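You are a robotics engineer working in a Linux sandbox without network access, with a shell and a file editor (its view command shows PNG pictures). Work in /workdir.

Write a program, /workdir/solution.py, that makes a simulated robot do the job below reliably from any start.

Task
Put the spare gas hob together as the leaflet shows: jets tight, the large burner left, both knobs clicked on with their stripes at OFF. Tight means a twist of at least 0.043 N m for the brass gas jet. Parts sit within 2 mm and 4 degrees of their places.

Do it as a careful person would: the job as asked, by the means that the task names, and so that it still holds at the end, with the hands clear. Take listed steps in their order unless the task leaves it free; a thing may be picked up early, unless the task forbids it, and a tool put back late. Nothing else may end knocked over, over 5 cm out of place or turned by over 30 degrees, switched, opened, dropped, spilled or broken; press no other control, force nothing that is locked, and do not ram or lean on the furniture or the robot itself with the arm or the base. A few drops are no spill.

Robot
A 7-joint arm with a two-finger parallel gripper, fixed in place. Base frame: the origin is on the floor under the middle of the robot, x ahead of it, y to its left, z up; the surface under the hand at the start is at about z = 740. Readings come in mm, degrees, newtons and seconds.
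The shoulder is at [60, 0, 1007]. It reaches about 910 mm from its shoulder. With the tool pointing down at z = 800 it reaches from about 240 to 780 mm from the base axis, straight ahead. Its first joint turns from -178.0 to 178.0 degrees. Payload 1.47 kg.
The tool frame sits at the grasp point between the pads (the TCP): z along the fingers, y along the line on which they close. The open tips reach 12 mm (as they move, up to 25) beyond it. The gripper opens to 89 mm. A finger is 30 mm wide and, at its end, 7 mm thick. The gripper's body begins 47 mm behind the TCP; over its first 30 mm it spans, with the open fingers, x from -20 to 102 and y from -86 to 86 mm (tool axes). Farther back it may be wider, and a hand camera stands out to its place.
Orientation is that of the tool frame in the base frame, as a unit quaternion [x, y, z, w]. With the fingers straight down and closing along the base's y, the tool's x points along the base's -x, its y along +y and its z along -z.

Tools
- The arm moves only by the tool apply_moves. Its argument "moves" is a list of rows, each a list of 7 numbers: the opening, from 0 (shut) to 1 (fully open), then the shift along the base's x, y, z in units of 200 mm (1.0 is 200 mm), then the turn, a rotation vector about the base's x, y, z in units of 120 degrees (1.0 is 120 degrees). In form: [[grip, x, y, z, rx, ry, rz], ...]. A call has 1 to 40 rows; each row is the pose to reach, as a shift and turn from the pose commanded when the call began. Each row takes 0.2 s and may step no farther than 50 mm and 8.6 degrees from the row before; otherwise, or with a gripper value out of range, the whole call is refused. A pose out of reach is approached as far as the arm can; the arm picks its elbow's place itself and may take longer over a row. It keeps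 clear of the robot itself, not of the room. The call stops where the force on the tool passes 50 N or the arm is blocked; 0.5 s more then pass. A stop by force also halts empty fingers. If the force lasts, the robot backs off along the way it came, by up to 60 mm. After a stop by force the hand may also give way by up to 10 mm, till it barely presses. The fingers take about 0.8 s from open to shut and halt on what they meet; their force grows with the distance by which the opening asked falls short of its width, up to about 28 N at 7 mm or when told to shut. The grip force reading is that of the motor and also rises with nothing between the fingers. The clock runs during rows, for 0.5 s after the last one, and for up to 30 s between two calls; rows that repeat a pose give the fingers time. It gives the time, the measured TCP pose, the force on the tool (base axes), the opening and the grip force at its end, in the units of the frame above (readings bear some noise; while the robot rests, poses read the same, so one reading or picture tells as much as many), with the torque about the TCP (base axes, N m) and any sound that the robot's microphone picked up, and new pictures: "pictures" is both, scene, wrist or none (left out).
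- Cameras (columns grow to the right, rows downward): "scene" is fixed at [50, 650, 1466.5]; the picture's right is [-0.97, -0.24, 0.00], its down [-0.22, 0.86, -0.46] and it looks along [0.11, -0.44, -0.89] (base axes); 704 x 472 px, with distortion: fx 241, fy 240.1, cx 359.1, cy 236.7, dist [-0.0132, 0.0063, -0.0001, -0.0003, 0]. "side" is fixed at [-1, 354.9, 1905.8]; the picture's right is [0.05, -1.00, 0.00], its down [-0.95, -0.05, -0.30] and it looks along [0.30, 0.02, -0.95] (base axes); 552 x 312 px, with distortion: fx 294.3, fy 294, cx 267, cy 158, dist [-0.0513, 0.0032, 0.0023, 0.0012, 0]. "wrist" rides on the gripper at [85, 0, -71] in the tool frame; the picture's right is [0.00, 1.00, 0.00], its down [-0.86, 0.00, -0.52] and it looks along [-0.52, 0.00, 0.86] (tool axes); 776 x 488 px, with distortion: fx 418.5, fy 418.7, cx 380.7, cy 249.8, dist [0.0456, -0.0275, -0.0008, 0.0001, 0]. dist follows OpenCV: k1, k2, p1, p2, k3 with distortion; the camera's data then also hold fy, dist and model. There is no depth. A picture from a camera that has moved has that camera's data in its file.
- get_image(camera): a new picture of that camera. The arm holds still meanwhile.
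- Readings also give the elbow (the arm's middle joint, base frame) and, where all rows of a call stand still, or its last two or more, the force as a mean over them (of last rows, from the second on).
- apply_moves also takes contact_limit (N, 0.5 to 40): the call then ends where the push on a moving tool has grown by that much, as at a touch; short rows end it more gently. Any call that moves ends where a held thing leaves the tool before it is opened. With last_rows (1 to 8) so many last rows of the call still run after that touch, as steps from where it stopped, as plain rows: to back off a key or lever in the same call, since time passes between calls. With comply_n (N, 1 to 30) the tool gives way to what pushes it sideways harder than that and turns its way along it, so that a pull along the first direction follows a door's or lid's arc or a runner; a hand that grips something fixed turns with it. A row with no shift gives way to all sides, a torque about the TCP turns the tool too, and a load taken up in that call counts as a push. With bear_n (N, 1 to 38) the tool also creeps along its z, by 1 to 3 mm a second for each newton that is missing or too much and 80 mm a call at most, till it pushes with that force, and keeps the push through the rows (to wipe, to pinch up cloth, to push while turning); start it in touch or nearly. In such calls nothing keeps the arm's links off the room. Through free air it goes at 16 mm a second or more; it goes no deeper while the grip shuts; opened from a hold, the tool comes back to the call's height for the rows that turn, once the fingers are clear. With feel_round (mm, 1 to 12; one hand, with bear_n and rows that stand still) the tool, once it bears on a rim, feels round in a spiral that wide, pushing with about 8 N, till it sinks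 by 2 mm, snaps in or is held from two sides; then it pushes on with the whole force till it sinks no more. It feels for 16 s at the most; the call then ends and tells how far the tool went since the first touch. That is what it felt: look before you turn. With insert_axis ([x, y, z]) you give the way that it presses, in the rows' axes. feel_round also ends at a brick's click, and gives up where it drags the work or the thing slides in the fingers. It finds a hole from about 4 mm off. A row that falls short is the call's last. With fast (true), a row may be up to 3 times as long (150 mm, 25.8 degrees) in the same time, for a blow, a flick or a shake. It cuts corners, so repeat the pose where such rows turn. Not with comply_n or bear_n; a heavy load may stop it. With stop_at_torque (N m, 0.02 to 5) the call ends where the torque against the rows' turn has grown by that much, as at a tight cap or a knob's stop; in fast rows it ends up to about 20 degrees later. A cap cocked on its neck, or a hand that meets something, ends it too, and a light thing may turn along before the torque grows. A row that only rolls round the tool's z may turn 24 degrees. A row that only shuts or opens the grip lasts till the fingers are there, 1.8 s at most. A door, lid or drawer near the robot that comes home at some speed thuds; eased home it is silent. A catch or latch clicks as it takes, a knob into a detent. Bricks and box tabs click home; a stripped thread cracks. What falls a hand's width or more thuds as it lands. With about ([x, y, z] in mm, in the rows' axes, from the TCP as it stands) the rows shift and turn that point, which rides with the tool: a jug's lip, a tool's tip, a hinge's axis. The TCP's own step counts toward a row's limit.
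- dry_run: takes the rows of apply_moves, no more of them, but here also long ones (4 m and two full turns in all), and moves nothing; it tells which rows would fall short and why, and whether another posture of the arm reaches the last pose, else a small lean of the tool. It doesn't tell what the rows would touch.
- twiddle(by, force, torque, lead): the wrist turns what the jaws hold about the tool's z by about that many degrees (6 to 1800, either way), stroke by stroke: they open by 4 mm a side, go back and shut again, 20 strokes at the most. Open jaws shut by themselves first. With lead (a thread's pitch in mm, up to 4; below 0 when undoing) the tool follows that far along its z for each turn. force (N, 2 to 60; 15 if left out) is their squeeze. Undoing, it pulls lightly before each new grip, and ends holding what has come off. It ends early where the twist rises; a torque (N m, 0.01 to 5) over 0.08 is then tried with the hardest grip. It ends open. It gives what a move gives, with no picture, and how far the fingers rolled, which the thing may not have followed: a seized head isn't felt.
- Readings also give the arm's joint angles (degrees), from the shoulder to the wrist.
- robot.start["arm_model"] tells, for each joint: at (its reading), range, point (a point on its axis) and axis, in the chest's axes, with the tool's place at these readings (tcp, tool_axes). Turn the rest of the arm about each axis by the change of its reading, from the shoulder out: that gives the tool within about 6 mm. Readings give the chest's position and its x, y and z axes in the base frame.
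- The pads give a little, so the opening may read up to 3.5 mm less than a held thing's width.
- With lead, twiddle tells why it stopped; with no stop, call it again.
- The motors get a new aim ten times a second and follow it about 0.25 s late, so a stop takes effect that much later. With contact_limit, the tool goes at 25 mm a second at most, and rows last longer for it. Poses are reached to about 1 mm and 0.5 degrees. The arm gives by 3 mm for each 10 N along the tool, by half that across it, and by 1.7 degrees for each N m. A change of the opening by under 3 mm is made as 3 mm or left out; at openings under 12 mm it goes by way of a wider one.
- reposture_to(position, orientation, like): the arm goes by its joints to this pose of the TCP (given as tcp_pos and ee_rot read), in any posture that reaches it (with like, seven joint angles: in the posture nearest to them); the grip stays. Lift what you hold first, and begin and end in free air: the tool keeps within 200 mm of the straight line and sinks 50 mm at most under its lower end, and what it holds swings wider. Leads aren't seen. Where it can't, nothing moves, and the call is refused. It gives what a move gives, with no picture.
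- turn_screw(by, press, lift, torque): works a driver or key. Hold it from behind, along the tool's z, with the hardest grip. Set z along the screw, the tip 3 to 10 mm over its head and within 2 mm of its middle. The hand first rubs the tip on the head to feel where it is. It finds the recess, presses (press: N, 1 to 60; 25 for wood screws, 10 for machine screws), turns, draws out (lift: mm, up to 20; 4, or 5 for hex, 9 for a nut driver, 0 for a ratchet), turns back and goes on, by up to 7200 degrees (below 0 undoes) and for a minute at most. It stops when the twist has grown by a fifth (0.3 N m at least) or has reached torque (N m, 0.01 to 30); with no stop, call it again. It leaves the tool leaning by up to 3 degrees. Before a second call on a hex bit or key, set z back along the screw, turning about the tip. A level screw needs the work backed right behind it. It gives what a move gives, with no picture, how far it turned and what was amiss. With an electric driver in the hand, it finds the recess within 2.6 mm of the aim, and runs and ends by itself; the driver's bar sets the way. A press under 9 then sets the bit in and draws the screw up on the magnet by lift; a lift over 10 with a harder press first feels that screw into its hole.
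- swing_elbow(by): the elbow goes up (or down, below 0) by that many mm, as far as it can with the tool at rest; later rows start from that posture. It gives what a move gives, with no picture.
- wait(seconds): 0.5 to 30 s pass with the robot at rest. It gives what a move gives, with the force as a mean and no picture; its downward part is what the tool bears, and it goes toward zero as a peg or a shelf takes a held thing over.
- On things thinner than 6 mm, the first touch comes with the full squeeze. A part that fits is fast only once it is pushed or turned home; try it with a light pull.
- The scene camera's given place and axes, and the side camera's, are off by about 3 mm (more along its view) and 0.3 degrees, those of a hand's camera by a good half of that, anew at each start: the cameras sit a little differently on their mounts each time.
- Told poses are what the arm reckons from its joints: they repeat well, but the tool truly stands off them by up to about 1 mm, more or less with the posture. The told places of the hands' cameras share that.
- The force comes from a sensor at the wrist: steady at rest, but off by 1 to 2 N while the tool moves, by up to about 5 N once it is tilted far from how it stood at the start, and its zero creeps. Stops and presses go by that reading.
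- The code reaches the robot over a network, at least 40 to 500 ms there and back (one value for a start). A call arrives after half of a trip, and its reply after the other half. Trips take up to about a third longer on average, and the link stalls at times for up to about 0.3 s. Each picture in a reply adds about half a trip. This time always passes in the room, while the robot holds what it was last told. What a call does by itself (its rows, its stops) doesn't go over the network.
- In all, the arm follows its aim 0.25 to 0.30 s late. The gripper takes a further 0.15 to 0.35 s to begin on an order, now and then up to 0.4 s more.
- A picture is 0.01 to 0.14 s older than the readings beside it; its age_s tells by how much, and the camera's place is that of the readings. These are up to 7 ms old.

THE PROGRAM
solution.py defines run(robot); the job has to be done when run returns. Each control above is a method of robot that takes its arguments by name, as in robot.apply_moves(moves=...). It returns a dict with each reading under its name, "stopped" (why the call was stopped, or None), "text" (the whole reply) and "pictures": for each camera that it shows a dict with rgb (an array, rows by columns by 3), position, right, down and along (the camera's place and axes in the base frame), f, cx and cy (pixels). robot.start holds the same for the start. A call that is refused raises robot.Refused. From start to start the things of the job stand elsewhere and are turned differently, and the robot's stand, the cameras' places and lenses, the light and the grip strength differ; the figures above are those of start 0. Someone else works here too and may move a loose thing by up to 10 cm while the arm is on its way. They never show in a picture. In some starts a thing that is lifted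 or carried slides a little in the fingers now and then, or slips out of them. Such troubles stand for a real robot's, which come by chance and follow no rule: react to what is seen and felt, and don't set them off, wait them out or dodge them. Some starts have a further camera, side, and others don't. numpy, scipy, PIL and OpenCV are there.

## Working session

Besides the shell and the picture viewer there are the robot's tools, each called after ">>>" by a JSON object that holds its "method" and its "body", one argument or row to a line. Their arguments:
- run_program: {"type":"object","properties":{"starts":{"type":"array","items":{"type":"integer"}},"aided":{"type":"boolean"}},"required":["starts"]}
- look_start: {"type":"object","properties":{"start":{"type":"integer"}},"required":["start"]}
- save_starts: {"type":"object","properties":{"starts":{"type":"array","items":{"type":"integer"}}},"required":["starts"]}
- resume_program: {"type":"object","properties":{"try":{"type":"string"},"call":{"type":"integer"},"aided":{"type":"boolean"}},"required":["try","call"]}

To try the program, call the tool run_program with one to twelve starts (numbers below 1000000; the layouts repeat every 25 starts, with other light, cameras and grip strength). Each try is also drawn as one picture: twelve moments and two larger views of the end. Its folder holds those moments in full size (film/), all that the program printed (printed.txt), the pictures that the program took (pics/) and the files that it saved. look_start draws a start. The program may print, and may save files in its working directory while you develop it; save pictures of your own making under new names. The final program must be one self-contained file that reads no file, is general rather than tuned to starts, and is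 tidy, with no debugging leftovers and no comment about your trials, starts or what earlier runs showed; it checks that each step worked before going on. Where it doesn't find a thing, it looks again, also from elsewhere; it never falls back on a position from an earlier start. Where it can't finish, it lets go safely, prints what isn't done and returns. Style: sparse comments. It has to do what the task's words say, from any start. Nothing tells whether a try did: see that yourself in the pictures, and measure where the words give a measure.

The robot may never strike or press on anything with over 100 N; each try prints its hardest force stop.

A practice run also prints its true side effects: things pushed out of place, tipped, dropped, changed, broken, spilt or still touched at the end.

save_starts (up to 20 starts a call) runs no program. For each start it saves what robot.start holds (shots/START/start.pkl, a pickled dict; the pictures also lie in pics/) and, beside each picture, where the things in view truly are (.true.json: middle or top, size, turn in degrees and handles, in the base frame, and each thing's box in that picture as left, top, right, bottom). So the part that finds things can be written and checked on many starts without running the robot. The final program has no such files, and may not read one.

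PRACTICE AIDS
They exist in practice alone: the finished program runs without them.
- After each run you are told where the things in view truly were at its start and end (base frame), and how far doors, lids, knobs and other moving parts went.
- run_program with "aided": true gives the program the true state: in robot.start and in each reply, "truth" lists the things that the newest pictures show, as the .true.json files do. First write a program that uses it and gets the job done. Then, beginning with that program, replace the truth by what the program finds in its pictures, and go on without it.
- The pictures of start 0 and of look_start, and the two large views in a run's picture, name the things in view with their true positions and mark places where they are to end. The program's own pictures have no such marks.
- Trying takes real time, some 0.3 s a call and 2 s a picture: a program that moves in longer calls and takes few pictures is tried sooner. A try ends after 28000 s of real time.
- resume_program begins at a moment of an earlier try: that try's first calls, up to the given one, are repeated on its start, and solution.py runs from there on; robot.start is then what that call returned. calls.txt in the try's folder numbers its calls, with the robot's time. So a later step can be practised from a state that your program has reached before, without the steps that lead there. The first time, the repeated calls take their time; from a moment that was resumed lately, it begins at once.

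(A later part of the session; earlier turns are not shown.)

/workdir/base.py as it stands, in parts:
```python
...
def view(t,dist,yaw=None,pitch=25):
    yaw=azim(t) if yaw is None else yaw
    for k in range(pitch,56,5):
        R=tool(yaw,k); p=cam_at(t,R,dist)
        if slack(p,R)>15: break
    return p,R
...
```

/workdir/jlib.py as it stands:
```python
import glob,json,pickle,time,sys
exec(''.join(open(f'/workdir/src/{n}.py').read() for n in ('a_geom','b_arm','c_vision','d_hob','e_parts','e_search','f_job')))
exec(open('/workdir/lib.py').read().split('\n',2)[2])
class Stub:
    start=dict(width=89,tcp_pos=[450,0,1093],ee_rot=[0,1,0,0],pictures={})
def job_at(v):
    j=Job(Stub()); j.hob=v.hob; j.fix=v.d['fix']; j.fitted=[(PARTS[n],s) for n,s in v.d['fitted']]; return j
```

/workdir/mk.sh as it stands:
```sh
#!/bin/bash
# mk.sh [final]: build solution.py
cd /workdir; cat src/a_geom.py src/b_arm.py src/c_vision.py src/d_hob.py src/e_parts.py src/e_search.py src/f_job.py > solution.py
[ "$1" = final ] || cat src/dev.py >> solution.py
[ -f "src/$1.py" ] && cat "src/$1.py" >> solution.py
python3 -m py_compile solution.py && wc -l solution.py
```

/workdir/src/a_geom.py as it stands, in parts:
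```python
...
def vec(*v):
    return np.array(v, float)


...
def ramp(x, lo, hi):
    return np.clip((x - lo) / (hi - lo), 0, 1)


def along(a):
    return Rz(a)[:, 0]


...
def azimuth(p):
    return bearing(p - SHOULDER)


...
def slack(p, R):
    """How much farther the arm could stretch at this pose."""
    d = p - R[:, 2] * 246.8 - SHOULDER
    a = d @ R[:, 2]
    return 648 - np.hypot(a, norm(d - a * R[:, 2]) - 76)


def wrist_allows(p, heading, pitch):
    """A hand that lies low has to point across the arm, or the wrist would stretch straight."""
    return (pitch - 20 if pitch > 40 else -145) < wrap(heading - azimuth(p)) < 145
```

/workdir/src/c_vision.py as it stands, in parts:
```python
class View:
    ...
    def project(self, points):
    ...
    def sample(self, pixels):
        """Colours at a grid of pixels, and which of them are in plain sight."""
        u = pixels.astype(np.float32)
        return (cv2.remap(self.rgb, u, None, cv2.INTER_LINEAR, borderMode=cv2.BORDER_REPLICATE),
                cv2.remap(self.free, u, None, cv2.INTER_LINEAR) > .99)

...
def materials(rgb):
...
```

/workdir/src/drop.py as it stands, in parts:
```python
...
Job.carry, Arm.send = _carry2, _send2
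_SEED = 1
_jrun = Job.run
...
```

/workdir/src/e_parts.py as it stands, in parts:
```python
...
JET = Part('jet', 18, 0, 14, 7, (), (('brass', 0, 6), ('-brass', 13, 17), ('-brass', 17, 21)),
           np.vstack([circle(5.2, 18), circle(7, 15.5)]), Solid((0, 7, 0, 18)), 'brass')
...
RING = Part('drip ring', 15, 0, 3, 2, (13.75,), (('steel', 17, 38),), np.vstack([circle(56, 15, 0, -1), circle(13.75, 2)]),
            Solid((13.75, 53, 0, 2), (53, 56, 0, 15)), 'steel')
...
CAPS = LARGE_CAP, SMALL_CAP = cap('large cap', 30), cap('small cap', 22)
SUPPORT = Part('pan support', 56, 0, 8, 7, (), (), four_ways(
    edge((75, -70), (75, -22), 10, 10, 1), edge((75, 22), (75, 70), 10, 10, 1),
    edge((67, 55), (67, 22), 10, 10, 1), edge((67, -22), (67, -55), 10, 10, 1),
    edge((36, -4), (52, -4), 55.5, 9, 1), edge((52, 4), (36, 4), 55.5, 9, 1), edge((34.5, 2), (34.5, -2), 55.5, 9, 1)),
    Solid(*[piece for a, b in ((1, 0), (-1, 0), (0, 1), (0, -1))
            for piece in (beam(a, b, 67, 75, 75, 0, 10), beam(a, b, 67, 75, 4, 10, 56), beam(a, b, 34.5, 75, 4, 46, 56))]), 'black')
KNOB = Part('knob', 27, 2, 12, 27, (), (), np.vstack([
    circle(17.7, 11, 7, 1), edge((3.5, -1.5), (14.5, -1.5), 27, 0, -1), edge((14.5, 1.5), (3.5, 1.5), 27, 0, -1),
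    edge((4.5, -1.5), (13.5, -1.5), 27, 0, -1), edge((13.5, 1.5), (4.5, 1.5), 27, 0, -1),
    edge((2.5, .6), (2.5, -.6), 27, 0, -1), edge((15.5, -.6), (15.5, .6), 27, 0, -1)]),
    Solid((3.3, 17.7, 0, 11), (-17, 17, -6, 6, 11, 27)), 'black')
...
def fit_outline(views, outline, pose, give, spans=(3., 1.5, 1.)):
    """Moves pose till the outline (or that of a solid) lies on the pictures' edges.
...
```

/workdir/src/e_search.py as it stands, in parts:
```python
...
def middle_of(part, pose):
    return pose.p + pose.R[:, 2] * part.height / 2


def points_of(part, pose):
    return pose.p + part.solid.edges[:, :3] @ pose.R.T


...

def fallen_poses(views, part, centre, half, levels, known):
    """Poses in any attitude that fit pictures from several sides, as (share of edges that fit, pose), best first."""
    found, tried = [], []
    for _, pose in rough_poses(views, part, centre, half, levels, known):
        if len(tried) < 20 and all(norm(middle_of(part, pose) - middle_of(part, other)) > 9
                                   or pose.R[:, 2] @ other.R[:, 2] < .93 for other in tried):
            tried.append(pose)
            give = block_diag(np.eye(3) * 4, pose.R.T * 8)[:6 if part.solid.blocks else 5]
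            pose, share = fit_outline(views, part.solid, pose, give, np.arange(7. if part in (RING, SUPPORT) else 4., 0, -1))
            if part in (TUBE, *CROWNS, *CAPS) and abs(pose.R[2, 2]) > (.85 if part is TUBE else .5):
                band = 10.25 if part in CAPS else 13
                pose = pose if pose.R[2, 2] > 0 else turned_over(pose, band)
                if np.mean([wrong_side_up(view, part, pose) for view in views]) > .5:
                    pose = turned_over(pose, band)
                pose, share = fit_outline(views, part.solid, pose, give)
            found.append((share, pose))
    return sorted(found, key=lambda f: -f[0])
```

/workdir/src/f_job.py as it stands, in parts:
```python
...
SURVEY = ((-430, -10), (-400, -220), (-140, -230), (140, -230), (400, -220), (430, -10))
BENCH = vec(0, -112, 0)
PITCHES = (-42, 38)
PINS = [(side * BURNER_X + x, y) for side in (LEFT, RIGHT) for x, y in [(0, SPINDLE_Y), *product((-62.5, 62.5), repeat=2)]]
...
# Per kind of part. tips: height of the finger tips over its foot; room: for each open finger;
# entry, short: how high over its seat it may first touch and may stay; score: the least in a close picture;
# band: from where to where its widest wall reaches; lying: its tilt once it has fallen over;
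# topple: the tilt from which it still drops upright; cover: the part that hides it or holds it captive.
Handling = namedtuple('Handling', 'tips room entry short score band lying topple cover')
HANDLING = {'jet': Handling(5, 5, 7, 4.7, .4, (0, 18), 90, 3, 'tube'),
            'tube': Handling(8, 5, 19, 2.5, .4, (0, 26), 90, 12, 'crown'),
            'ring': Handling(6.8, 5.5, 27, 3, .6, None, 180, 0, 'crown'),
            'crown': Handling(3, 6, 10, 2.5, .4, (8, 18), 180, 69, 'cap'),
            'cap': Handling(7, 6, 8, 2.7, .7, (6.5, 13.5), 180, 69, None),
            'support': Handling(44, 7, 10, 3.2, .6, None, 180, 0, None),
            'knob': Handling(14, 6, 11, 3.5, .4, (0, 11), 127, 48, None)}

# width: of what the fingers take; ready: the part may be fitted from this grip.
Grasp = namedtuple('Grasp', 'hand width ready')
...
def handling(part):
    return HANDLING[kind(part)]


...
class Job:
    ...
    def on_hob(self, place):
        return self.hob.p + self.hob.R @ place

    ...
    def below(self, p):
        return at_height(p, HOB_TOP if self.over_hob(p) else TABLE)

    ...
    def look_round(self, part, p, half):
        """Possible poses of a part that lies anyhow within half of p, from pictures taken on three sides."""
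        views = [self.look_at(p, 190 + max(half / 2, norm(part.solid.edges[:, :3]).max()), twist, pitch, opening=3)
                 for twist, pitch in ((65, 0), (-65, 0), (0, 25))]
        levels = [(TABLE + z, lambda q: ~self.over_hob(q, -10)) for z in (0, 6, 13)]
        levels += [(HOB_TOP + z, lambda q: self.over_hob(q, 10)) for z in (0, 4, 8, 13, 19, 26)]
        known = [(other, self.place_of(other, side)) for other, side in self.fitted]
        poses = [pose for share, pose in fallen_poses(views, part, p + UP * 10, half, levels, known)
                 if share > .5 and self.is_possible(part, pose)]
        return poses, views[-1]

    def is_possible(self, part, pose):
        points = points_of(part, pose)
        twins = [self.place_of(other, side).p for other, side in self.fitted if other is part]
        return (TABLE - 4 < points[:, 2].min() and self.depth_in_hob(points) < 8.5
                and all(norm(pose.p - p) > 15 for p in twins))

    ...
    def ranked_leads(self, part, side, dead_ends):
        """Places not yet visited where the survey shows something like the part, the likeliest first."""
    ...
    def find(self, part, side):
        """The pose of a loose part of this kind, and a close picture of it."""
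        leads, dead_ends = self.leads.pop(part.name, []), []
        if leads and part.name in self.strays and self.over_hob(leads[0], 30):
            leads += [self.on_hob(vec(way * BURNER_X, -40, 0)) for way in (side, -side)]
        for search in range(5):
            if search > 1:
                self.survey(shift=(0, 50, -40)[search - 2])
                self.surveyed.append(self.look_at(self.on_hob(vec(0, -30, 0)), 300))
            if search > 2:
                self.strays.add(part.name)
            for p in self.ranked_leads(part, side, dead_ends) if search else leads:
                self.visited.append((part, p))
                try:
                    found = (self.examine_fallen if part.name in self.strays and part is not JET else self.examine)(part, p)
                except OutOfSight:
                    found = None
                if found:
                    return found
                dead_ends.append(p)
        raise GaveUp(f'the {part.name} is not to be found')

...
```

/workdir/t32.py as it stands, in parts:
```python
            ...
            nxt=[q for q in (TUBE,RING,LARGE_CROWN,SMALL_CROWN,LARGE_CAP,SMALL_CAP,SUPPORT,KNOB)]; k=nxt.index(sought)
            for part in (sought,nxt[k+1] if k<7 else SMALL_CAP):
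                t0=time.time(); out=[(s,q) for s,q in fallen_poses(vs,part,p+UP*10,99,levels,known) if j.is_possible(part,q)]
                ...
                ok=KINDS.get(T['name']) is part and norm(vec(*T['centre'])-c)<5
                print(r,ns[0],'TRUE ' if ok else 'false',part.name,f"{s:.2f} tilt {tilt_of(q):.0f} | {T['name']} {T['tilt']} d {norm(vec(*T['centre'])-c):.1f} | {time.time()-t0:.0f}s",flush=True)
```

```bash
cd /workdir && python3 - <<'E'
s=open('t32.py').read()
s=s.replace("""                print(r,ns[0],'TRUE '""","""                pts=c+.75*(points_of(part,q)-c); cov=[]
                for v in vs:
                    rgb,seen=v.sample(v.project(pts)[None]); m=materials(rgb); cov.append((round(float(m[part.material][seen].mean()),2),round(float(m['red'][seen].mean()),2)) if seen.any() else None)
                print(r,ns[0],cov,'TRUE '""").replace("for part in (sought,nxt[k+1] if k<7 else SMALL_CAP):","for part in [q for q in (sought,nxt[k+1] if k<7 else SMALL_CAP) if q not in (RING,SUPPORT)]:")
open('t33.py','w').write(s)
E
(timeout 570 python3 t33.py 025_start1 025_start4 > o1.txt 2>&1 & timeout 570 python3 t33.py 025_start2 025_start7 > o2.txt 2>&1; wait); cat o1.txt o2.txt | sed -E 's/^025_start//' | grep -v nothing| awk '{print}' | sort -t']' -k2 | cut -c1-130
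```

```text
1 899 [(0.65, 0.0), (0.66, 0.01), (1.0, 0.0)] TRUE  knob 0.44 tilt 2 | black gas knob 0 d 1.4 | 9s
7 708 [(0.84, 0.02), (0.84, 0.15), (0.8, 0.01)] TRUE  knob 0.57 tilt 1 | black gas knob 0 d 1.1 | 8s
7 632 [(0.86, 0.12), (0.71, 0.08), (0.87, 0.04)] TRUE  knob 0.65 tilt 3 | black gas knob 0 d 0.9 | 8s
7 678 [(0.96, 0.08), (0.91, 0.0), (0.97, 0.0)] TRUE  knob 0.70 tilt 0 | black gas knob 0 d 1.6 | 9s
1 868 [(0.97, 0.01), (0.92, 0.01), (0.96, 0.0)] TRUE  knob 0.71 tilt 5 | black gas knob 0 d 1.5 | 9s
1 831 [(0.89, 0.09), (0.83, 0.05), (0.71, 0.02)] TRUE  knob 0.73 tilt 2 | black gas knob 0 d 1.2 | 8s
4 767 [(0.91, 0.03), (0.65, 0.16), (0.67, 0.0)] TRUE  knob 0.74 tilt 4 | black gas knob 0 d 1.5 | 9s
1 929 [(0.98, 0.0), (0.83, 0.0), (0.96, 0.0)] TRUE  knob 0.75 tilt 1 | black gas knob 0 d 1.6 | 8s
4 805 [(0.91, 0.08), (0.86, 0.0), (0.96, 0.0)] TRUE  knob 0.75 tilt 3 | black gas knob 0 d 2.1 | 8s
4 838 [(0.97, 0.0), (0.76, 0.0), (0.88, 0.0)] TRUE  knob 0.80 tilt 2 | black gas knob 0 d 1.1 | 9s
7 738 [(1.0, 0.0), (0.89, 0.0), (0.95, 0.0)] TRUE  knob 0.82 tilt 3 | black gas knob 0 d 1.1 | 9s
2 412 [(1.0, 0.0), (0.79, 0.0), (1.0, 0.0)] TRUE  large cap 0.80 tilt 15 | large burner cap 3 d 2.9 | 7s
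2 323 [(0.77, 0.0), (0.88, 0.0), (0.85, 0.0)] TRUE  large crown 0.82 tilt 4 | large burner crown 0 d 2.0 | 7s
2 343 [(0.71, 0.0), (0.74, 0.0), (0.79, 0.0)] TRUE  large crown 0.89 tilt 2 | large burner crown 0 d 1.6 | 7s
4 378 [(0.87, 0.03), (0.78, 0.13), (0.58, 0.04)] TRUE  large crown 0.90 tilt 6 | large burner crown 6 d 0.7 | 7s
1 550 [(0.71, 0.1), (0.76, 0.06), (0.51, 0.01)] TRUE  large crown 0.91 tilt 1 | large burner crown 0 d 1.5 | 7s
4 418 [(0.65, 0.0), (0.66, 0.0), (0.75, 0.0)] TRUE  large crown 0.91 tilt 2 | large burner crown 0 d 0.9 | 7s
7 186 [(0.71, 0.27), (0.55, 0.27), (0.46, 0.27)] TRUE  mixing tube 0.71 tilt 1 | mixing tube 0 d 0.1 | 4s
1 340 [(0.73, 0.0), (0.77, 0.0), (0.59, 0.0)] TRUE  mixing tube 0.78 tilt 172 | mixing tube 180 d 2.6 | 4s
1 257 [(1.0, 0.0), (0.79, 0.0), (0.98, 0.0)] TRUE  mixing tube 0.78 tilt 90 | mixing tube 90 d 1.3 | 4s
1 390 [(0.73, 0.0), (0.77, 0.0), (0.6, 0.01)] TRUE  mixing tube 0.80 tilt 174 | mixing tube 180 d 2.6 | 4s
1 357 [(0.73, 0.0), (0.82, 0.0), (0.63, 0.0)] TRUE  mixing tube 0.81 tilt 172 | mixing tube 180 d 2.7 | 4s
4 243 [(0.89, 0.0), (0.77, 0.0), None] TRUE  mixing tube 0.81 tilt 2 | mixing tube 0 d 1.0 | 4s
1 417 [(0.7, 0.0), (0.72, 0.0), (0.56, 0.0)] TRUE  mixing tube 0.82 tilt 179 | mixing tube 180 d 1.1 | 4s
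4 182 [(0.82, 0.0), (0.86, 0.0), None] TRUE  mixing tube 0.85 tilt 1 | mixing tube 0 d 0.4 | 4s
1 276 [(0.76, 0.0), (0.73, 0.0), (1.0, 0.0)] TRUE  mixing tube 0.86 tilt 90 | mixing tube 90 d 1.3 | 4s
7 250 [(0.45, 0.41), (0.45, 0.4), (0.48, 0.14)] TRUE  mixing tube 0.87 tilt 1 | mixing tube 0 d 0.5 | 4s
7 223 [(0.67, 0.0), (0.71, 0.0), (0.53, 0.0)] TRUE  mixing tube 0.87 tilt 9 | mixing tube 0 d 2.5 | 3s
4 214 [(0.48, 0.5), (0.46, 0.5), (0.54, 0.23)] TRUE  mixing tube 0.89 tilt 1 | mixing tube 0 d 0.7 | 4s
1 661 [(1.0, 0.0), (0.95, 0.0), (0.62, 0.0)] TRUE  small cap 0.78 tilt 178 | small burner cap 180 d 1.3 | 6s
1 722 [(1.0, 0.0), (1.0, 0.0), (0.88, 0.0)] TRUE  small cap 0.81 tilt 0 | small burner cap 0 d 2.5 | 6s
1 696 [(1.0, 0.0), (1.0, 0.0), (1.0, 0.0)] TRUE  small cap 0.85 tilt 180 | small burner cap 180 d 1.1 | 6s
4 467 [(0.59, 0.0), None, (0.69, 0.0)] TRUE  small crown 0.66 tilt 168 | small burner crown 180 d 3.8 | 7s
4 516 [(0.93, 0.0), (0.83, 0.0), (0.92, 0.0)] TRUE  small crown 0.86 tilt 74 | small burner crown 73 d 1.1 | 7s
4 550 [(0.57, 0.0), (0.65, 0.0), (0.77, 0.0)] TRUE  small crown 0.87 tilt 1 | small burner crown 0 d 1.3 | 6s
4 496 [(0.47, 0.0), (0.69, 0.0), (0.78, 0.0)] TRUE  small crown 0.88 tilt 178 | small burner crown 180 d 0.9 | 7s
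4 585 [(0.58, 0.0), (0.67, 0.0), (0.77, 0.0)] TRUE  small crown 0.89 tilt 1 | small burner crown 0 d 1.5 | 7s
2 508 [(1.0, 0.0), (0.95, 0.0), (1.0, 0.0)] false knob 0.34 tilt 172 | small burner crown 0 d 7.7 | 8s
4 715 [(0.59, 0.42), (0.27, 0.73), (0.33, 0.69)] false knob 0.39 tilt 94 | iron pan support 0 d 78.0 | 4s
2 612 [(0.28, 0.73), (0.43, 0.59), (0.42, 0.62)] false knob 0.44 tilt 96 | iron pan support 21 d 80.3 | 9s
2 491 [(0.73, 0.0), (0.28, 0.73), (0.29, 0.7)] false knob 0.46 tilt 119 | iron pan support 21 d 83.4 | 8s
2 500 [(0.22, 0.0), (0.74, 0.26), (0.61, 0.12)] false knob 0.46 tilt 47 | brass gas jet 0 d 83.2 | 8s
2 537 [(0.21, 0.89), None, (1.0, 0.0)] false knob 0.52 tilt 74 | iron pan support 0 d 84.7 | 5s
2 708 [(0.19, 0.0), (0.37, 0.64), (0.77, 0.0)] false knob 0.52 tilt 75 | large burner cap 0 d 64.6 | 9s
4 688 [(0.37, 0.0), (0.28, 0.0), (0.25, 0.0)] false knob 0.52 tilt 96 | large burner crown 0 d 65.5 | 8s
2 645 [(0.72, 0.0), (0.75, 0.25), (0.96, 0.0)] false knob 0.55 tilt 65 | brass gas jet 0 d 86.0 | 8s
2 680 [(0.27, 0.0), (0.35, 0.0), (0.24, 0.0)] false knob 0.55 tilt 94 | mixing tube 0 d 88.7 | 9s
1 787 [(0.71, 0.0), (0.65, 0.0), (0.7, 0.0)] false knob 0.58 tilt 71 | steel drip ring 4 d 65.0 | 9s
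2 581 [None, (0.65, 0.0), (0.79, 0.0)] false knob 0.59 tilt 106 | mixing tube 0 d 75.9 | 9s
2 516 [(0.27, 0.73), (0.27, 0.74), (0.27, 0.73)] false knob 0.79 tilt 96 | iron pan support 0 d 64.7 | 5s
4 516 [(0.16, 0.0), (0.09, 0.0), (0.03, 0.0)] false large cap 0.46 tilt 109 | small burner crown 73 d 11.3 | 6s
4 585 [(0.59, 0.0), (0.33, 0.0), (0.37, 0.0)] false large cap 0.51 tilt 103 | small burner crown 0 d 26.3 | 6s
4 550 [(0.37, 0.0), (0.32, 0.01), (0.32, 0.0)] false large cap 0.52 tilt 144 | small burner crown 0 d 12.0 | 6s
4 496 [(0.52, 0.0), (0.36, 0.0), (0.48, 0.0)] false large cap 0.54 tilt 126 | small burner crown 180 d 14.8 | 6s
4 467 [(0.04, 0.0), (0.19, 0.0), (0.05, 0.0)] false large cap 0.61 tilt 176 | large burner crown 0 d 5.1 | 7s
1 471 [(0.79, 0.0), (0.76, 0.0), (0.99, 0.0)] false large crown 0.24 tilt 70 | steel drip ring 23 d 42.5 | 7s
7 326 [(0.38, 0.34), (1.0, 0.0), (0.72, 0.16)] false large crown 0.27 tilt 88 | steel drip ring 14 d 58.0 | 6s
7 348 [(0.62, 0.0), (0.75, 0.0), (0.74, 0.03)] false large crown 0.31 tilt 174 | mixing tube 0 d 11.3 | 7s
1 497 [(0.23, 0.31), (0.54, 0.23), (0.58, 0.21)] false large crown 0.31 tilt 69 | steel drip ring 0 d 50.2 | 7s
4 300 [(0.64, 0.0), (0.54, 0.0), (0.88, 0.0)] false large crown 0.32 tilt 88 | mixing tube 0 d 52.7 | 6s
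7 303 [(0.68, 0.0), (0.73, 0.0), (0.79, 0.01)] false large crown 0.33 tilt 175 | mixing tube 0 d 12.2 | 6s
4 322 [(0.96, 0.0), (0.33, 0.37), (0.91, 0.0)] false large crown 0.34 tilt 111 | steel drip ring 0 d 46.3 | 6s
7 372 [(0.03, 0.0), (0.69, 0.0), (0.16, 0.0)] false large crown 0.34 tilt 82 | steel drip ring 0 d 56.3 | 3s
7 451 [(0.6, 0.19), (1.0, 0.0), (0.31, 0.0)] false large crown 0.36 tilt 96 | steel drip ring 0 d 50.4 | 4s
7 423 [(0.22, 0.0), (0.67, 0.19), (0.23, 0.26)] false large crown 0.47 tilt 100 | steel drip ring 14 d 56.4 | 6s
1 323 [(0.74, 0.0), (0.77, 0.0), (0.59, 0.0)] false mixing tube 0.84 tilt 174 | none 0 d 953.3 | 4s
1 296 [(0.72, 0.0), (0.72, 0.0), (0.6, 0.0)] false mixing tube 0.85 tilt 179 | none 0 d 954.5 | 4s
7 708 [(0.77, 0.16), (0.57, 0.37), (0.8, 0.06)] false small cap 0.42 tilt 70 | black gas knob 0 d 8.5 | 6s
2 708 [(0.57, 0.0), (0.71, 0.0), (0.29, 0.0)] false small cap 0.43 tilt 39 | brass gas jet 0 d 65.0 | 5s
7 632 [(1.0, 0.0), (0.91, 0.0), (0.88, 0.0)] false small cap 0.45 tilt 49 | iron pan support 0 d 65.1 | 6s
2 680 [(0.99, 0.0), (0.33, 0.0), (0.61, 0.0)] false small cap 0.45 tilt 64 | large burner cap 0 d 50.8 | 6s
7 678 [(0.91, 0.1), (0.67, 0.14), (0.76, 0.19)] false small cap 0.48 tilt 65 | black gas knob 0 d 20.3 | 6s
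1 831 [(0.83, 0.13), (0.83, 0.12), (0.79, 0.15)] false small cap 0.49 tilt 74 | black gas knob 0 d 10.3 | 6s
4 767 [(0.72, 0.21), (0.76, 0.28), (0.81, 0.16)] false small cap 0.51 tilt 62 | black gas knob 0 d 17.4 | 6s
1 899 [(1.0, 0.0), (0.86, 0.0), (0.94, 0.0)] false small cap 0.51 tilt 80 | steel drip ring 0 d 82.8 | 6s
2 412 [(0.15, 0.0), (0.36, 0.0), (0.07, 0.0)] false small cap 0.52 tilt 25 | brass gas jet 0 d 13.8 | 6s
4 805 [(0.91, 0.02), (0.78, 0.03), (0.86, 0.07)] false small cap 0.55 tilt 56 | black gas knob 0 d 16.5 | 6s
1 929 [(0.96, 0.0), (0.86, 0.0), (0.91, 0.0)] false small cap 0.55 tilt 93 | black gas knob 0 d 60.7 | 6s
4 838 [(0.99, 0.0), (0.95, 0.0), (0.91, 0.0)] false small cap 0.56 tilt 63 | black gas knob 0 d 1.9 | 6s
1 868 [(0.96, 0.03), (0.88, 0.11), (0.88, 0.08)] false small cap 0.57 tilt 53 | black gas knob 0 d 6.2 | 7s
7 738 [(0.98, 0.0), (0.99, 0.0), (0.9, 0.0)] false small cap 0.60 tilt 91 | black gas knob 0 d 59.6 | 6s
4 378 [(0.89, 0.05), (0.76, 0.18), (0.62, 0.06)] false small crown 0.33 tilt 15 | large burner crown 6 d 7.7 | 6s
1 550 [(0.88, 0.07), (0.73, 0.13), (0.6, 0.01)] false small crown 0.37 tilt 35 | large burner crown 0 d 11.2 | 6s
4 418 [(0.61, 0.0), (0.73, 0.0), (0.63, 0.0)] false small crown 0.43 tilt 84 | large burner crown 0 d 14.1 | 7s
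2 323 [(0.69, 0.0), (0.67, 0.0), (0.64, 0.0)] false small crown 0.46 tilt 85 | large burner crown 0 d 58.2 | 6s
2 343 [(0.69, 0.0), (0.74, 0.0), (0.77, 0.0)] false small crown 0.51 tilt 1 | large burner crown 0 d 1.5 | 7s
```

```bash
cd /workdir && python3 - <<'E'
import re
s=open('src/f_job.py').read()
s=s.replace("""# entry, short: how high over its seat it may first touch and may stay; score: the least in a close picture;
# band: from where to where its widest wall reaches; lying: its tilt once it has fallen over;
# topple: the tilt from which it still drops upright; cover: the part that hides it or holds it captive.
Handling = namedtuple('Handling', 'tips room entry short score band lying topple cover')
HANDLING = {'jet': Handling(5, 5, 7, 4.7, .4, (0, 18), 90, 3, 'tube'),
            'tube': Handling(8, 5, 19, 2.5, .4, (0, 26), 90, 12, 'crown'),
            'ring': Handling(6.8, 5.5, 27, 3, .6, None, 180, 0, 'crown'),
            'crown': Handling(3, 6, 10, 2.5, .4, (8, 18), 180, 69, 'cap'),
            'cap': Handling(7, 6, 8, 2.7, .7, (6.5, 13.5), 180, 69, None),
            'support': Handling(44, 7, 10, 3.2, .6, None, 180, 0, None),
            'knob': Handling(14, 6, 11, 3.5, .4, (0, 11), 127, 48, None)}
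""","""# entry, short: how high over its seat it may first touch and may stay;
# score, match: the least that counts as the part in a close picture, upright and in any attitude;
# band: from where to where its widest wall reaches; lying: its tilt once it has fallen over;
# topple: the tilt from which it still drops upright; cover: the part that hides it or holds it captive.
Handling = namedtuple('Handling', 'tips room entry short score match band lying topple cover')
HANDLING = {'jet': Handling(5, 5, 7, 4.7, .4, 1, (0, 18), 90, 3, 'tube'),
            'tube': Handling(8, 5, 19, 2.5, .4, .6, (0, 26), 90, 12, 'crown'),
            'ring': Handling(6.8, 5.5, 27, 3, .6, .53, None, 180, 0, 'crown'),
            'crown': Handling(3, 6, 10, 2.5, .4, .58, (8, 18), 180, 69, 'cap'),
            'cap': Handling(7, 6, 8, 2.7, .7, .66, (6.5, 13.5), 180, 69, None),
            'support': Handling(44, 7, 10, 3.2, .6, .48, None, 180, 0, None),
            'knob': Handling(14, 6, 11, 3.5, .4, .55, (0, 11), 127, 48, None)}
""")
s=s.replace("if share > .5 and self.is_possible(part, pose)]","if share > handling(part).match and self.is_possible(part, pose)]")
s=s.replace("""            for p in self.ranked_leads(part, side, dead_ends) if search else leads:
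""","""            if search:
                leads = self.ranked_leads(part, side, dead_ends)
            if search == 3 and part is not JET:
                leads += [self.below(self.on_hob(vec(x * side, y, 0))) for x, y in ROUND_HOB]
            for p in leads:
""")
s=s.replace("BENCH = vec(0, -112, 0)\n","ROUND_HOB = ((88, -40), (235, -30), (130, -200), (0, -200), (-130, -200), (-88, -40), (-235, -30))\nBENCH = vec(0, -112, 0)\n")
open('src/f_job.py','w').write(s)
s=open('src/e_search.py').read()
s=s.replace('''def fallen_poses(views''','''def filled(view, part, pose):
    """How much of the part's silhouette is of its colour."""
    middle = middle_of(part, pose)
    rgb, seen = view.sample(view.project(middle + .75 * (points_of(part, pose) - middle))[None])
    return np.maximum(materials(rgb)[part.material], ~seen).mean()


def fallen_poses(views''')
s=s.replace('''                pose, share = fit_outline(views, part.solid, pose, give)
            found.append''','''                pose, share = fit_outline(views, part.solid, pose, give)
            if part in (KNOB, *CAPS):
                share *= ramp(np.mean([filled(view, part, pose) for view in views]), 0, .8)
            found.append''')
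open('src/e_search.py','w').write(s)
E
sed -i 's/^_SEED = 1/_SEED = 2/' src/drop.py && ./mk.sh drop
```

```text
1714 solution.py
```

>>> {"method": "run_program", "body": {
  "starts": [1,2,9,11],
  "aided": true
}}

```text
start 1: the program crashed; ended at 4 s after 1 calls; force stops 0; side effects: none; picture: runs/026_start1/film.png
truly, at the start (base frame, mm): spare gas hob middle [424.0, 423.0, 770.0], turned -45.0 degrees; mixing tube middle [257.0, 330.0, 753.0], turned -179.0 degrees; steel drip ring middle [566.0, 147.0, 747.0], turned -39.0 degrees; large burner crown middle [670.0, -52.0, 749.0], turned -146.0 degrees; large burner cap middle [589.0, -1.0, 748.0], turned -32.0 degrees; iron pan support middle [752.0, 221.0, 768.0], turned -32.0 degrees; mixing tube middle [13.0, 651.0, 753.0], turned -105.0 degrees; steel drip ring middle [95.0, 584.0, 747.0], turned -45.0 degrees; small burner crown middle [-58.0, 665.0, 749.0], turned -144.0 degrees; small burner cap middle [25.0, 486.0, 748.0], turned -44.0 degrees; iron pan support middle [207.0, 728.0, 768.0], turned 13.0 degrees; brass gas jet middle [308.0, 304.0, 747.0], turned 24.0 degrees; black gas knob middle [370.0, 196.0, 753.0], turned 120.0 degrees; brass gas jet middle [432.0, 195.0, 747.0], turned -134.0 degrees; black gas knob middle [139.0, 406.0, 753.0], turned 143.0 degrees
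truly, at the end (base frame, mm): spare gas hob middle [424.0, 423.0, 770.0], turned -45.0 degrees; mixing tube middle [257.0, 330.0, 753.0], turned -179.0 degrees; steel drip ring middle [566.0, 147.0, 747.0], turned -39.0 degrees; large burner crown middle [670.0, -52.0, 749.0], turned -146.0 degrees; large burner cap middle [589.0, -1.0, 748.0], turned -32.0 degrees; iron pan support middle [752.0, 221.0, 768.0], turned -32.0 degrees; mixing tube middle [13.0, 651.0, 753.0], turned -105.0 degrees; steel drip ring middle [95.0, 584.0, 747.0], turned -45.0 degrees; small burner crown middle [-58.0, 665.0, 749.0], turned -144.0 degrees; small burner cap middle [25.0, 486.0, 748.0], turned -44.0 degrees; iron pan support middle [207.0, 728.0, 768.0], turned 13.0 degrees; brass gas jet middle [308.0, 304.0, 747.0], turned 24.0 degrees; black gas knob middle [370.0, 196.0, 753.0], turned 120.0 degrees; brass gas jet middle [432.0, 195.0, 747.0], turned -134.0 degrees; black gas knob middle [139.0, 406.0, 753.0], turned 143.0 degrees
Traceback (most recent call last):
  File "solution.py", line 1674, in run
    _run(Proxy(robot)); print('calls', _S['n'], 'pictures', _S['pic'], 'time', _S['t'])
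    ~~~~^^^^^^^^^^^^^^
  File "solution.py", line 1583, in run
    job.run()
    ~~~~~~~^^
  File "solution.py", line 1707, in _jrun2
    try: return _jrun(self)
                ~~~~~^^^^^^
  File "solution.py", line 1538, in run
    self.find_hob()
    ~~~~~~~~~~~~~^^
  File "solution.py", line 1017, in find_hob
    if self.locate_hob():
       ~~~~~~~~~~~~~~~^^
  File "solution.py", line 1631, in w
    try: out = old(self, *a, **k)
               ~~~^^^^^^^^^^^^^^^
  File "solution.py", line 1024, in locate_hob
    view = self.look_at(self.on_hob(vec(20, -100, 0)), distance, twist)
  File "solution.py", line 1001, in look_at
    self.arm.travel(pose, self.cruise, empty=True)
    ~~~~~~~~~~~~~~~^^^^^^^^^^^^^^^^^^^^^^^^^^^^^^^
  File "solution.py", line 194, in travel
    self.go(drawn_in(at_height(pose.p, max(height, pose.p[2])), pose.R), pose.R)
            ^^^^^^^^
NameError: name 'drawn_in' is not defined

start 2: the program crashed; ended at 4 s after 1 calls; force stops 0; side effects: none; picture: runs/026_start2/film.png
truly, at the start (base frame, mm): spare gas hob middle [526.0, 422.0, 770.0], turned -45.0 degrees; mixing tube middle [317.0, 298.0, 753.0], turned 3.0 degrees; steel drip ring middle [622.0, 79.0, 747.0], turned 6.0 degrees; large burner crown middle [746.0, -1.0, 749.0], turned 103.0 degrees; large burner cap middle [674.0, -62.0, 748.0], turned -133.0 degrees; iron pan support middle [834.0, 186.0, 768.0], turned -80.0 degrees; mixing tube middle [367.0, 352.0, 753.0], turned 38.0 degrees; steel drip ring middle [188.0, 488.0, 747.0], turned 50.0 degrees; small burner crown middle [153.0, 602.0, 749.0], turned -82.0 degrees; small burner cap middle [152.0, 795.0, 748.0], turned -29.0 degrees; iron pan support middle [321.0, 630.0, 768.0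], turned -39.0 degrees; brass gas jet middle [417.0, 248.0, 747.0], turned -10.0 degrees; black gas knob middle [453.0, 197.0, 753.0], turned 117.0 degrees; brass gas jet middle [397.0, 323.0, 747.0], turned 11.0 degrees; black gas knob middle [291.0, 419.0, 753.0], turned -25.0 degrees
truly, at the end (base frame, mm): spare gas hob middle [526.0, 422.0, 770.0], turned -45.0 degrees; mixing tube middle [317.0, 298.0, 753.0], turned 3.0 degrees; steel drip ring middle [622.0, 79.0, 747.0], turned 6.0 degrees; large burner crown middle [746.0, -1.0, 749.0], turned 103.0 degrees; large burner cap middle [674.0, -62.0, 748.0], turned -133.0 degrees; iron pan support middle [834.0, 186.0, 768.0], turned -80.0 degrees; mixing tube middle [367.0, 352.0, 753.0], turned 38.0 degrees; steel drip ring middle [188.0, 488.0, 747.0], turned 50.0 degrees; small burner crown middle [153.0, 602.0, 749.0], turned -82.0 degrees; small burner cap middle [152.0, 795.0, 748.0], turned -29.0 degrees; iron pan support middle [321.0, 630.0, 768.0], turned -39.0 degrees; brass gas jet middle [417.0, 248.0, 747.0], turned -10.0 degrees; black gas knob middle [453.0, 197.0, 753.0], turned 117.0 degrees; brass gas jet middle [397.0, 323.0, 747.0], turned 11.0 degrees; black gas knob middle [291.0, 419.0, 753.0], turned -25.0 degrees
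Traceback (most recent call last):
  File "solution.py", line 1674, in run
    _run(Proxy(robot)); print('calls', _S['n'], 'pictures', _S['pic'], 'time', _S['t'])
    ~~~~^^^^^^^^^^^^^^
  File "solution.py", line 1583, in run
    job.run()
    ~~~~~~~^^
  File "solution.py", line 1707, in _jrun2
    try: return _jrun(self)
                ~~~~~^^^^^^
  File "solution.py", line 1538, in run
    self.find_hob()
    ~~~~~~~~~~~~~^^
  File "solution.py", line 1017, in find_hob
    if self.locate_hob():
       ~~~~~~~~~~~~~~~^^
  File "solution.py", line 1631, in w
    try: out = old(self, *a, **k)
               ~~~^^^^^^^^^^^^^^^
  File "solution.py", line 1024, in locate_hob
    view = self.look_at(self.on_hob(vec(20, -100, 0)), distance, twist)
  File "solution.py", line 1001, in look_at
    self.arm.travel(pose, self.cruise, empty=True)
    ~~~~~~~~~~~~~~~^^^^^^^^^^^^^^^^^^^^^^^^^^^^^^^
  File "solution.py", line 194, in travel
    self.go(drawn_in(at_height(pose.p, max(height, pose.p[2])), pose.R), pose.R)
            ^^^^^^^^
NameError: name 'drawn_in' is not defined

start 9: the program crashed; ended at 4 s after 1 calls; force stops 0; side effects: none; picture: runs/026_start9/film.png
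truly, at the start (base frame, mm): spare gas hob middle [649.0, 87.0, 770.0], turned -95.0 degrees; mixing tube middle [413.0, -43.0, 753.0], turned -109.0 degrees; steel drip ring middle [473.0, -236.0, 747.0], turned -88.0 degrees; large burner crown middle [589.0, -294.0, 749.0], turned -23.0 degrees; large burner cap middle [471.0, -365.0, 748.0], turned 27.0 degrees; iron pan support middle [738.0, -308.0, 768.0], turned 98.0 degrees; mixing tube middle [438.0, 74.0, 753.0], turned 118.0 degrees; steel drip ring middle [513.0, 402.0, 747.0], turned -15.0 degrees; small burner crown middle [525.0, 587.0, 749.0], turned 151.0 degrees; small burner cap middle [438.0, 564.0, 748.0], turned 85.0 degrees; iron pan support middle [709.0, 429.0, 768.0], turned -65.0 degrees; brass gas jet middle [419.0, 13.0, 747.0], turned -37.0 degrees; black gas knob middle [443.0, -128.0, 753.0], turned -100.0 degrees; brass gas jet middle [487.0, 141.0, 747.0], turned 159.0 degrees; black gas knob middle [455.0, 198.0, 753.0], turned 174.0 degrees
truly, at the end (base frame, mm): spare gas hob middle [649.0, 87.0, 770.0], turned -95.0 degrees; mixing tube middle [413.0, -43.0, 753.0], turned -109.0 degrees; steel drip ring middle [473.0, -236.0, 747.0], turned -88.0 degrees; large burner crown middle [589.0, -294.0, 749.0], turned -23.0 degrees; large burner cap middle [471.0, -365.0, 748.0], turned 27.0 degrees; iron pan support middle [738.0, -308.0, 768.0], turned 98.0 degrees; mixing tube middle [438.0, 74.0, 753.0], turned 118.0 degrees; steel drip ring middle [513.0, 402.0, 747.0], turned -15.0 degrees; small burner crown middle [525.0, 587.0, 749.0], turned 151.0 degrees; small burner cap middle [438.0, 564.0, 748.0], turned 85.0 degrees; iron pan support middle [709.0, 429.0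, 768.0], turned -65.0 degrees; brass gas jet middle [419.0, 13.0, 747.0], turned -37.0 degrees; black gas knob middle [443.0, -128.0, 753.0], turned -100.0 degrees; brass gas jet middle [487.0, 141.0, 747.0], turned 159.0 degrees; black gas knob middle [455.0, 198.0, 753.0], turned 174.0 degrees
Traceback (most recent call last):
  File "solution.py", line 1674, in run
    _run(Proxy(robot)); print('calls', _S['n'], 'pictures', _S['pic'], 'time', _S['t'])
    ~~~~^^^^^^^^^^^^^^
  File "solution.py", line 1583, in run
    job.run()
    ~~~~~~~^^
  File "solution.py", line 1707, in _jrun2
    try: return _jrun(self)
                ~~~~~^^^^^^
  File "solution.py", line 1538, in run
    self.find_hob()
    ~~~~~~~~~~~~~^^
  File "solution.py", line 1017, in find_hob
    if self.locate_hob():
       ~~~~~~~~~~~~~~~^^
  File "solution.py", line 1631, in w
    try: out = old(self, *a, **k)
               ~~~^^^^^^^^^^^^^^^
  File "solution.py", line 1024, in locate_hob
    view = self.look_at(self.on_hob(vec(20, -100, 0)), distance, twist)
  File "solution.py", line 1001, in look_at
    self.arm.travel(pose, self.cruise, empty=True)
    ~~~~~~~~~~~~~~~^^^^^^^^^^^^^^^^^^^^^^^^^^^^^^^
  File "solution.py", line 194, in travel
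    self.go(drawn_in(at_height(pose.p, max(height, pose.p[2])), pose.R), pose.R)
            ^^^^^^^^
NameError: name 'drawn_in' is not defined

start 11: the program crashed; ended at 4 s after 1 calls; force stops 0; side effects: none; picture: runs/026_start11/film.png
truly, at the start (base frame, mm): spare gas hob middle [631.0, 76.0, 770.0], turned -96.0 degrees; mixing tube middle [436.0, -135.0, 753.0], turned 45.0 degrees; steel drip ring middle [482.0, -248.0, 747.0], turned -74.0 degrees; large burner crown middle [533.0, -392.0, 749.0], turned 147.0 degrees; large burner cap middle [404.0, -397.0, 748.0], turned -64.0 degrees; iron pan support middle [763.0, -270.0, 768.0], turned -77.0 degrees; mixing tube middle [510.0, 329.0, 753.0], turned -87.0 degrees; steel drip ring middle [509.0, 426.0, 747.0], turned 90.0 degrees; small burner crown middle [509.0, 555.0, 749.0], turned 14.0 degrees; small burner cap middle [407.0, 615.0, 748.0], turned -151.0 degrees; iron pan support middle [747.0, 488.0, 768.0], turned -40.0 degrees; brass gas jet middle [431.0, 243.0, 747.0], turned -73.0 degrees; black gas knob middle [390.0, 11.0, 753.0], turned 47.0 degrees; brass gas jet middle [463.0, 125.0, 747.0], turned 140.0 degrees; black gas knob middle [433.0, 321.0, 753.0], turned 137.0 degrees
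truly, at the end (base frame, mm): spare gas hob middle [631.0, 76.0, 770.0], turned -96.0 degrees; mixing tube middle [436.0, -135.0, 753.0], turned 45.0 degrees; steel drip ring middle [482.0, -248.0, 747.0], turned -74.0 degrees; large burner crown middle [533.0, -392.0, 749.0], turned 147.0 degrees; large burner cap middle [404.0, -397.0, 748.0], turned -64.0 degrees; iron pan support middle [763.0, -270.0, 768.0], turned -77.0 degrees; mixing tube middle [510.0, 329.0, 753.0], turned -87.0 degrees; steel drip ring middle [509.0, 426.0, 747.0], turned 90.0 degrees; small burner crown middle [509.0, 555.0, 749.0], turned 14.0 degrees; small burner cap middle [407.0, 615.0, 748.0], turned -151.0 degrees; iron pan support middle [747.0, 488.0, 768.0], turned -40.0 degrees; brass gas jet middle [431.0, 243.0, 747.0], turned -73.0 degrees; black gas knob middle [390.0, 11.0, 753.0], turned 47.0 degrees; brass gas jet middle [463.0, 125.0, 747.0], turned 140.0 degrees; black gas knob middle [433.0, 321.0, 753.0], turned 137.0 degrees
Traceback (most recent call last):
  File "solution.py", line 1674, in run
    _run(Proxy(robot)); print('calls', _S['n'], 'pictures', _S['pic'], 'time', _S['t'])
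    ~~~~^^^^^^^^^^^^^^
  File "solution.py", line 1583, in run
    job.run()
    ~~~~~~~^^
  File "solution.py", line 1707, in _jrun2
    try: return _jrun(self)
                ~~~~~^^^^^^
  File "solution.py", line 1538, in run
    self.find_hob()
    ~~~~~~~~~~~~~^^
  File "solution.py", line 1017, in find_hob
    if self.locate_hob():
       ~~~~~~~~~~~~~~~^^
  File "solution.py", line 1631, in w
    try: out = old(self, *a, **k)
               ~~~^^^^^^^^^^^^^^^
  File "solution.py", line 1024, in locate_hob
    view = self.look_at(self.on_hob(vec(20, -100, 0)), distance, twist)
  File "solution.py", line 1001, in look_at
    self.arm.travel(pose, self.cruise, empty=True)
    ~~~~~~~~~~~~~~~^^^^^^^^^^^^^^^^^^^^^^^^^^^^^^^
  File "solution.py", line 194, in travel
    self.go(drawn_in(at_height(pose.p, max(height, pose.p[2])), pose.R), pose.R)
            ^^^^^^^^
NameError: name 'drawn_in' is not defined
```

```bash
cd /workdir && grep -n "drawn_in" -r src bak1 | head; python3 -c "import pyflakes" 2>&1 | tail -1
cat > names.py <<'E'
# undefined and unused names in solution.py
import ast,builtins,symtable,re
src=open('/workdir/solution.py').read(); top=symtable.symtable(src,'s','exec')
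known={s.get_name() for s in top.get_symbols() if s.is_assigned() or s.is_imported() or s.is_namespace()}|set(dir(builtins))
def walk(t):
    for s in t.get_symbols():
        if s.is_referenced() and s.is_global() and s.get_name() not in known: print('UNDEFINED',s.get_name(),t.get_name())
    for c in t.get_children(): walk(c)
walk(top)
tree=ast.parse(src); src=src.split('# ---- development')[0]; tree=ast.parse(src)
defs={n.name for n in ast.walk(tree) if isinstance(n,(ast.FunctionDef,ast.ClassDef))}|{t.id for n in tree.body if isinstance(n,ast.Assign) for t in ast.walk(n) if isinstance(t,ast.Name) and isinstance(t.ctx,ast.Store)}
for d in sorted(defs):
    if len(re.findall(r'\b'+d+r'\b',src))<2 and d!='__init__': print('unused',d)
attrs={n.attr for n in ast.walk(tree) if isinstance(n,ast.Attribute) and isinstance(n.ctx,ast.Store)}|defs
for n in ast.walk(tree):
    if isinstance(n,ast.Attribute) and (ast.unparse(n.value) in('self','arm','self.arm','job','view')) and n.attr not in attrs: print('UNKNOWN ATTR',ast.unparse(n))
E
python3 - <<'E'
s=open('/workdir/src/a_geom.py').read()
s=s.replace('''def wrist_allows(''','''def drawn_in(p, R):
    """p, or the nearest place toward the robot at that height that the arm reaches."""
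    inward = -along(azimuth(p))
    return next((p + inward * d for d in range(0, 200, 5) if slack(p + inward * d, R) > 0), p)


def wrist_allows(''')
open('/workdir/src/a_geom.py','w').write(s)
E
sed -i 's/^python3 -m py_compile solution.py/python3 names.py; python3 -m py_compile solution.py/' mk.sh; ./mk.sh drop
```

```text
src/b_arm.py:75:                self.go(drawn_in(at_height(self.p, height), self.R))
src/b_arm.py:84:        self.go(drawn_in(at_height(pose.p, max(height, pose.p[2])), pose.R), pose.R)
ModuleNotFoundError: No module named 'pyflakes'
1720 solution.py
```

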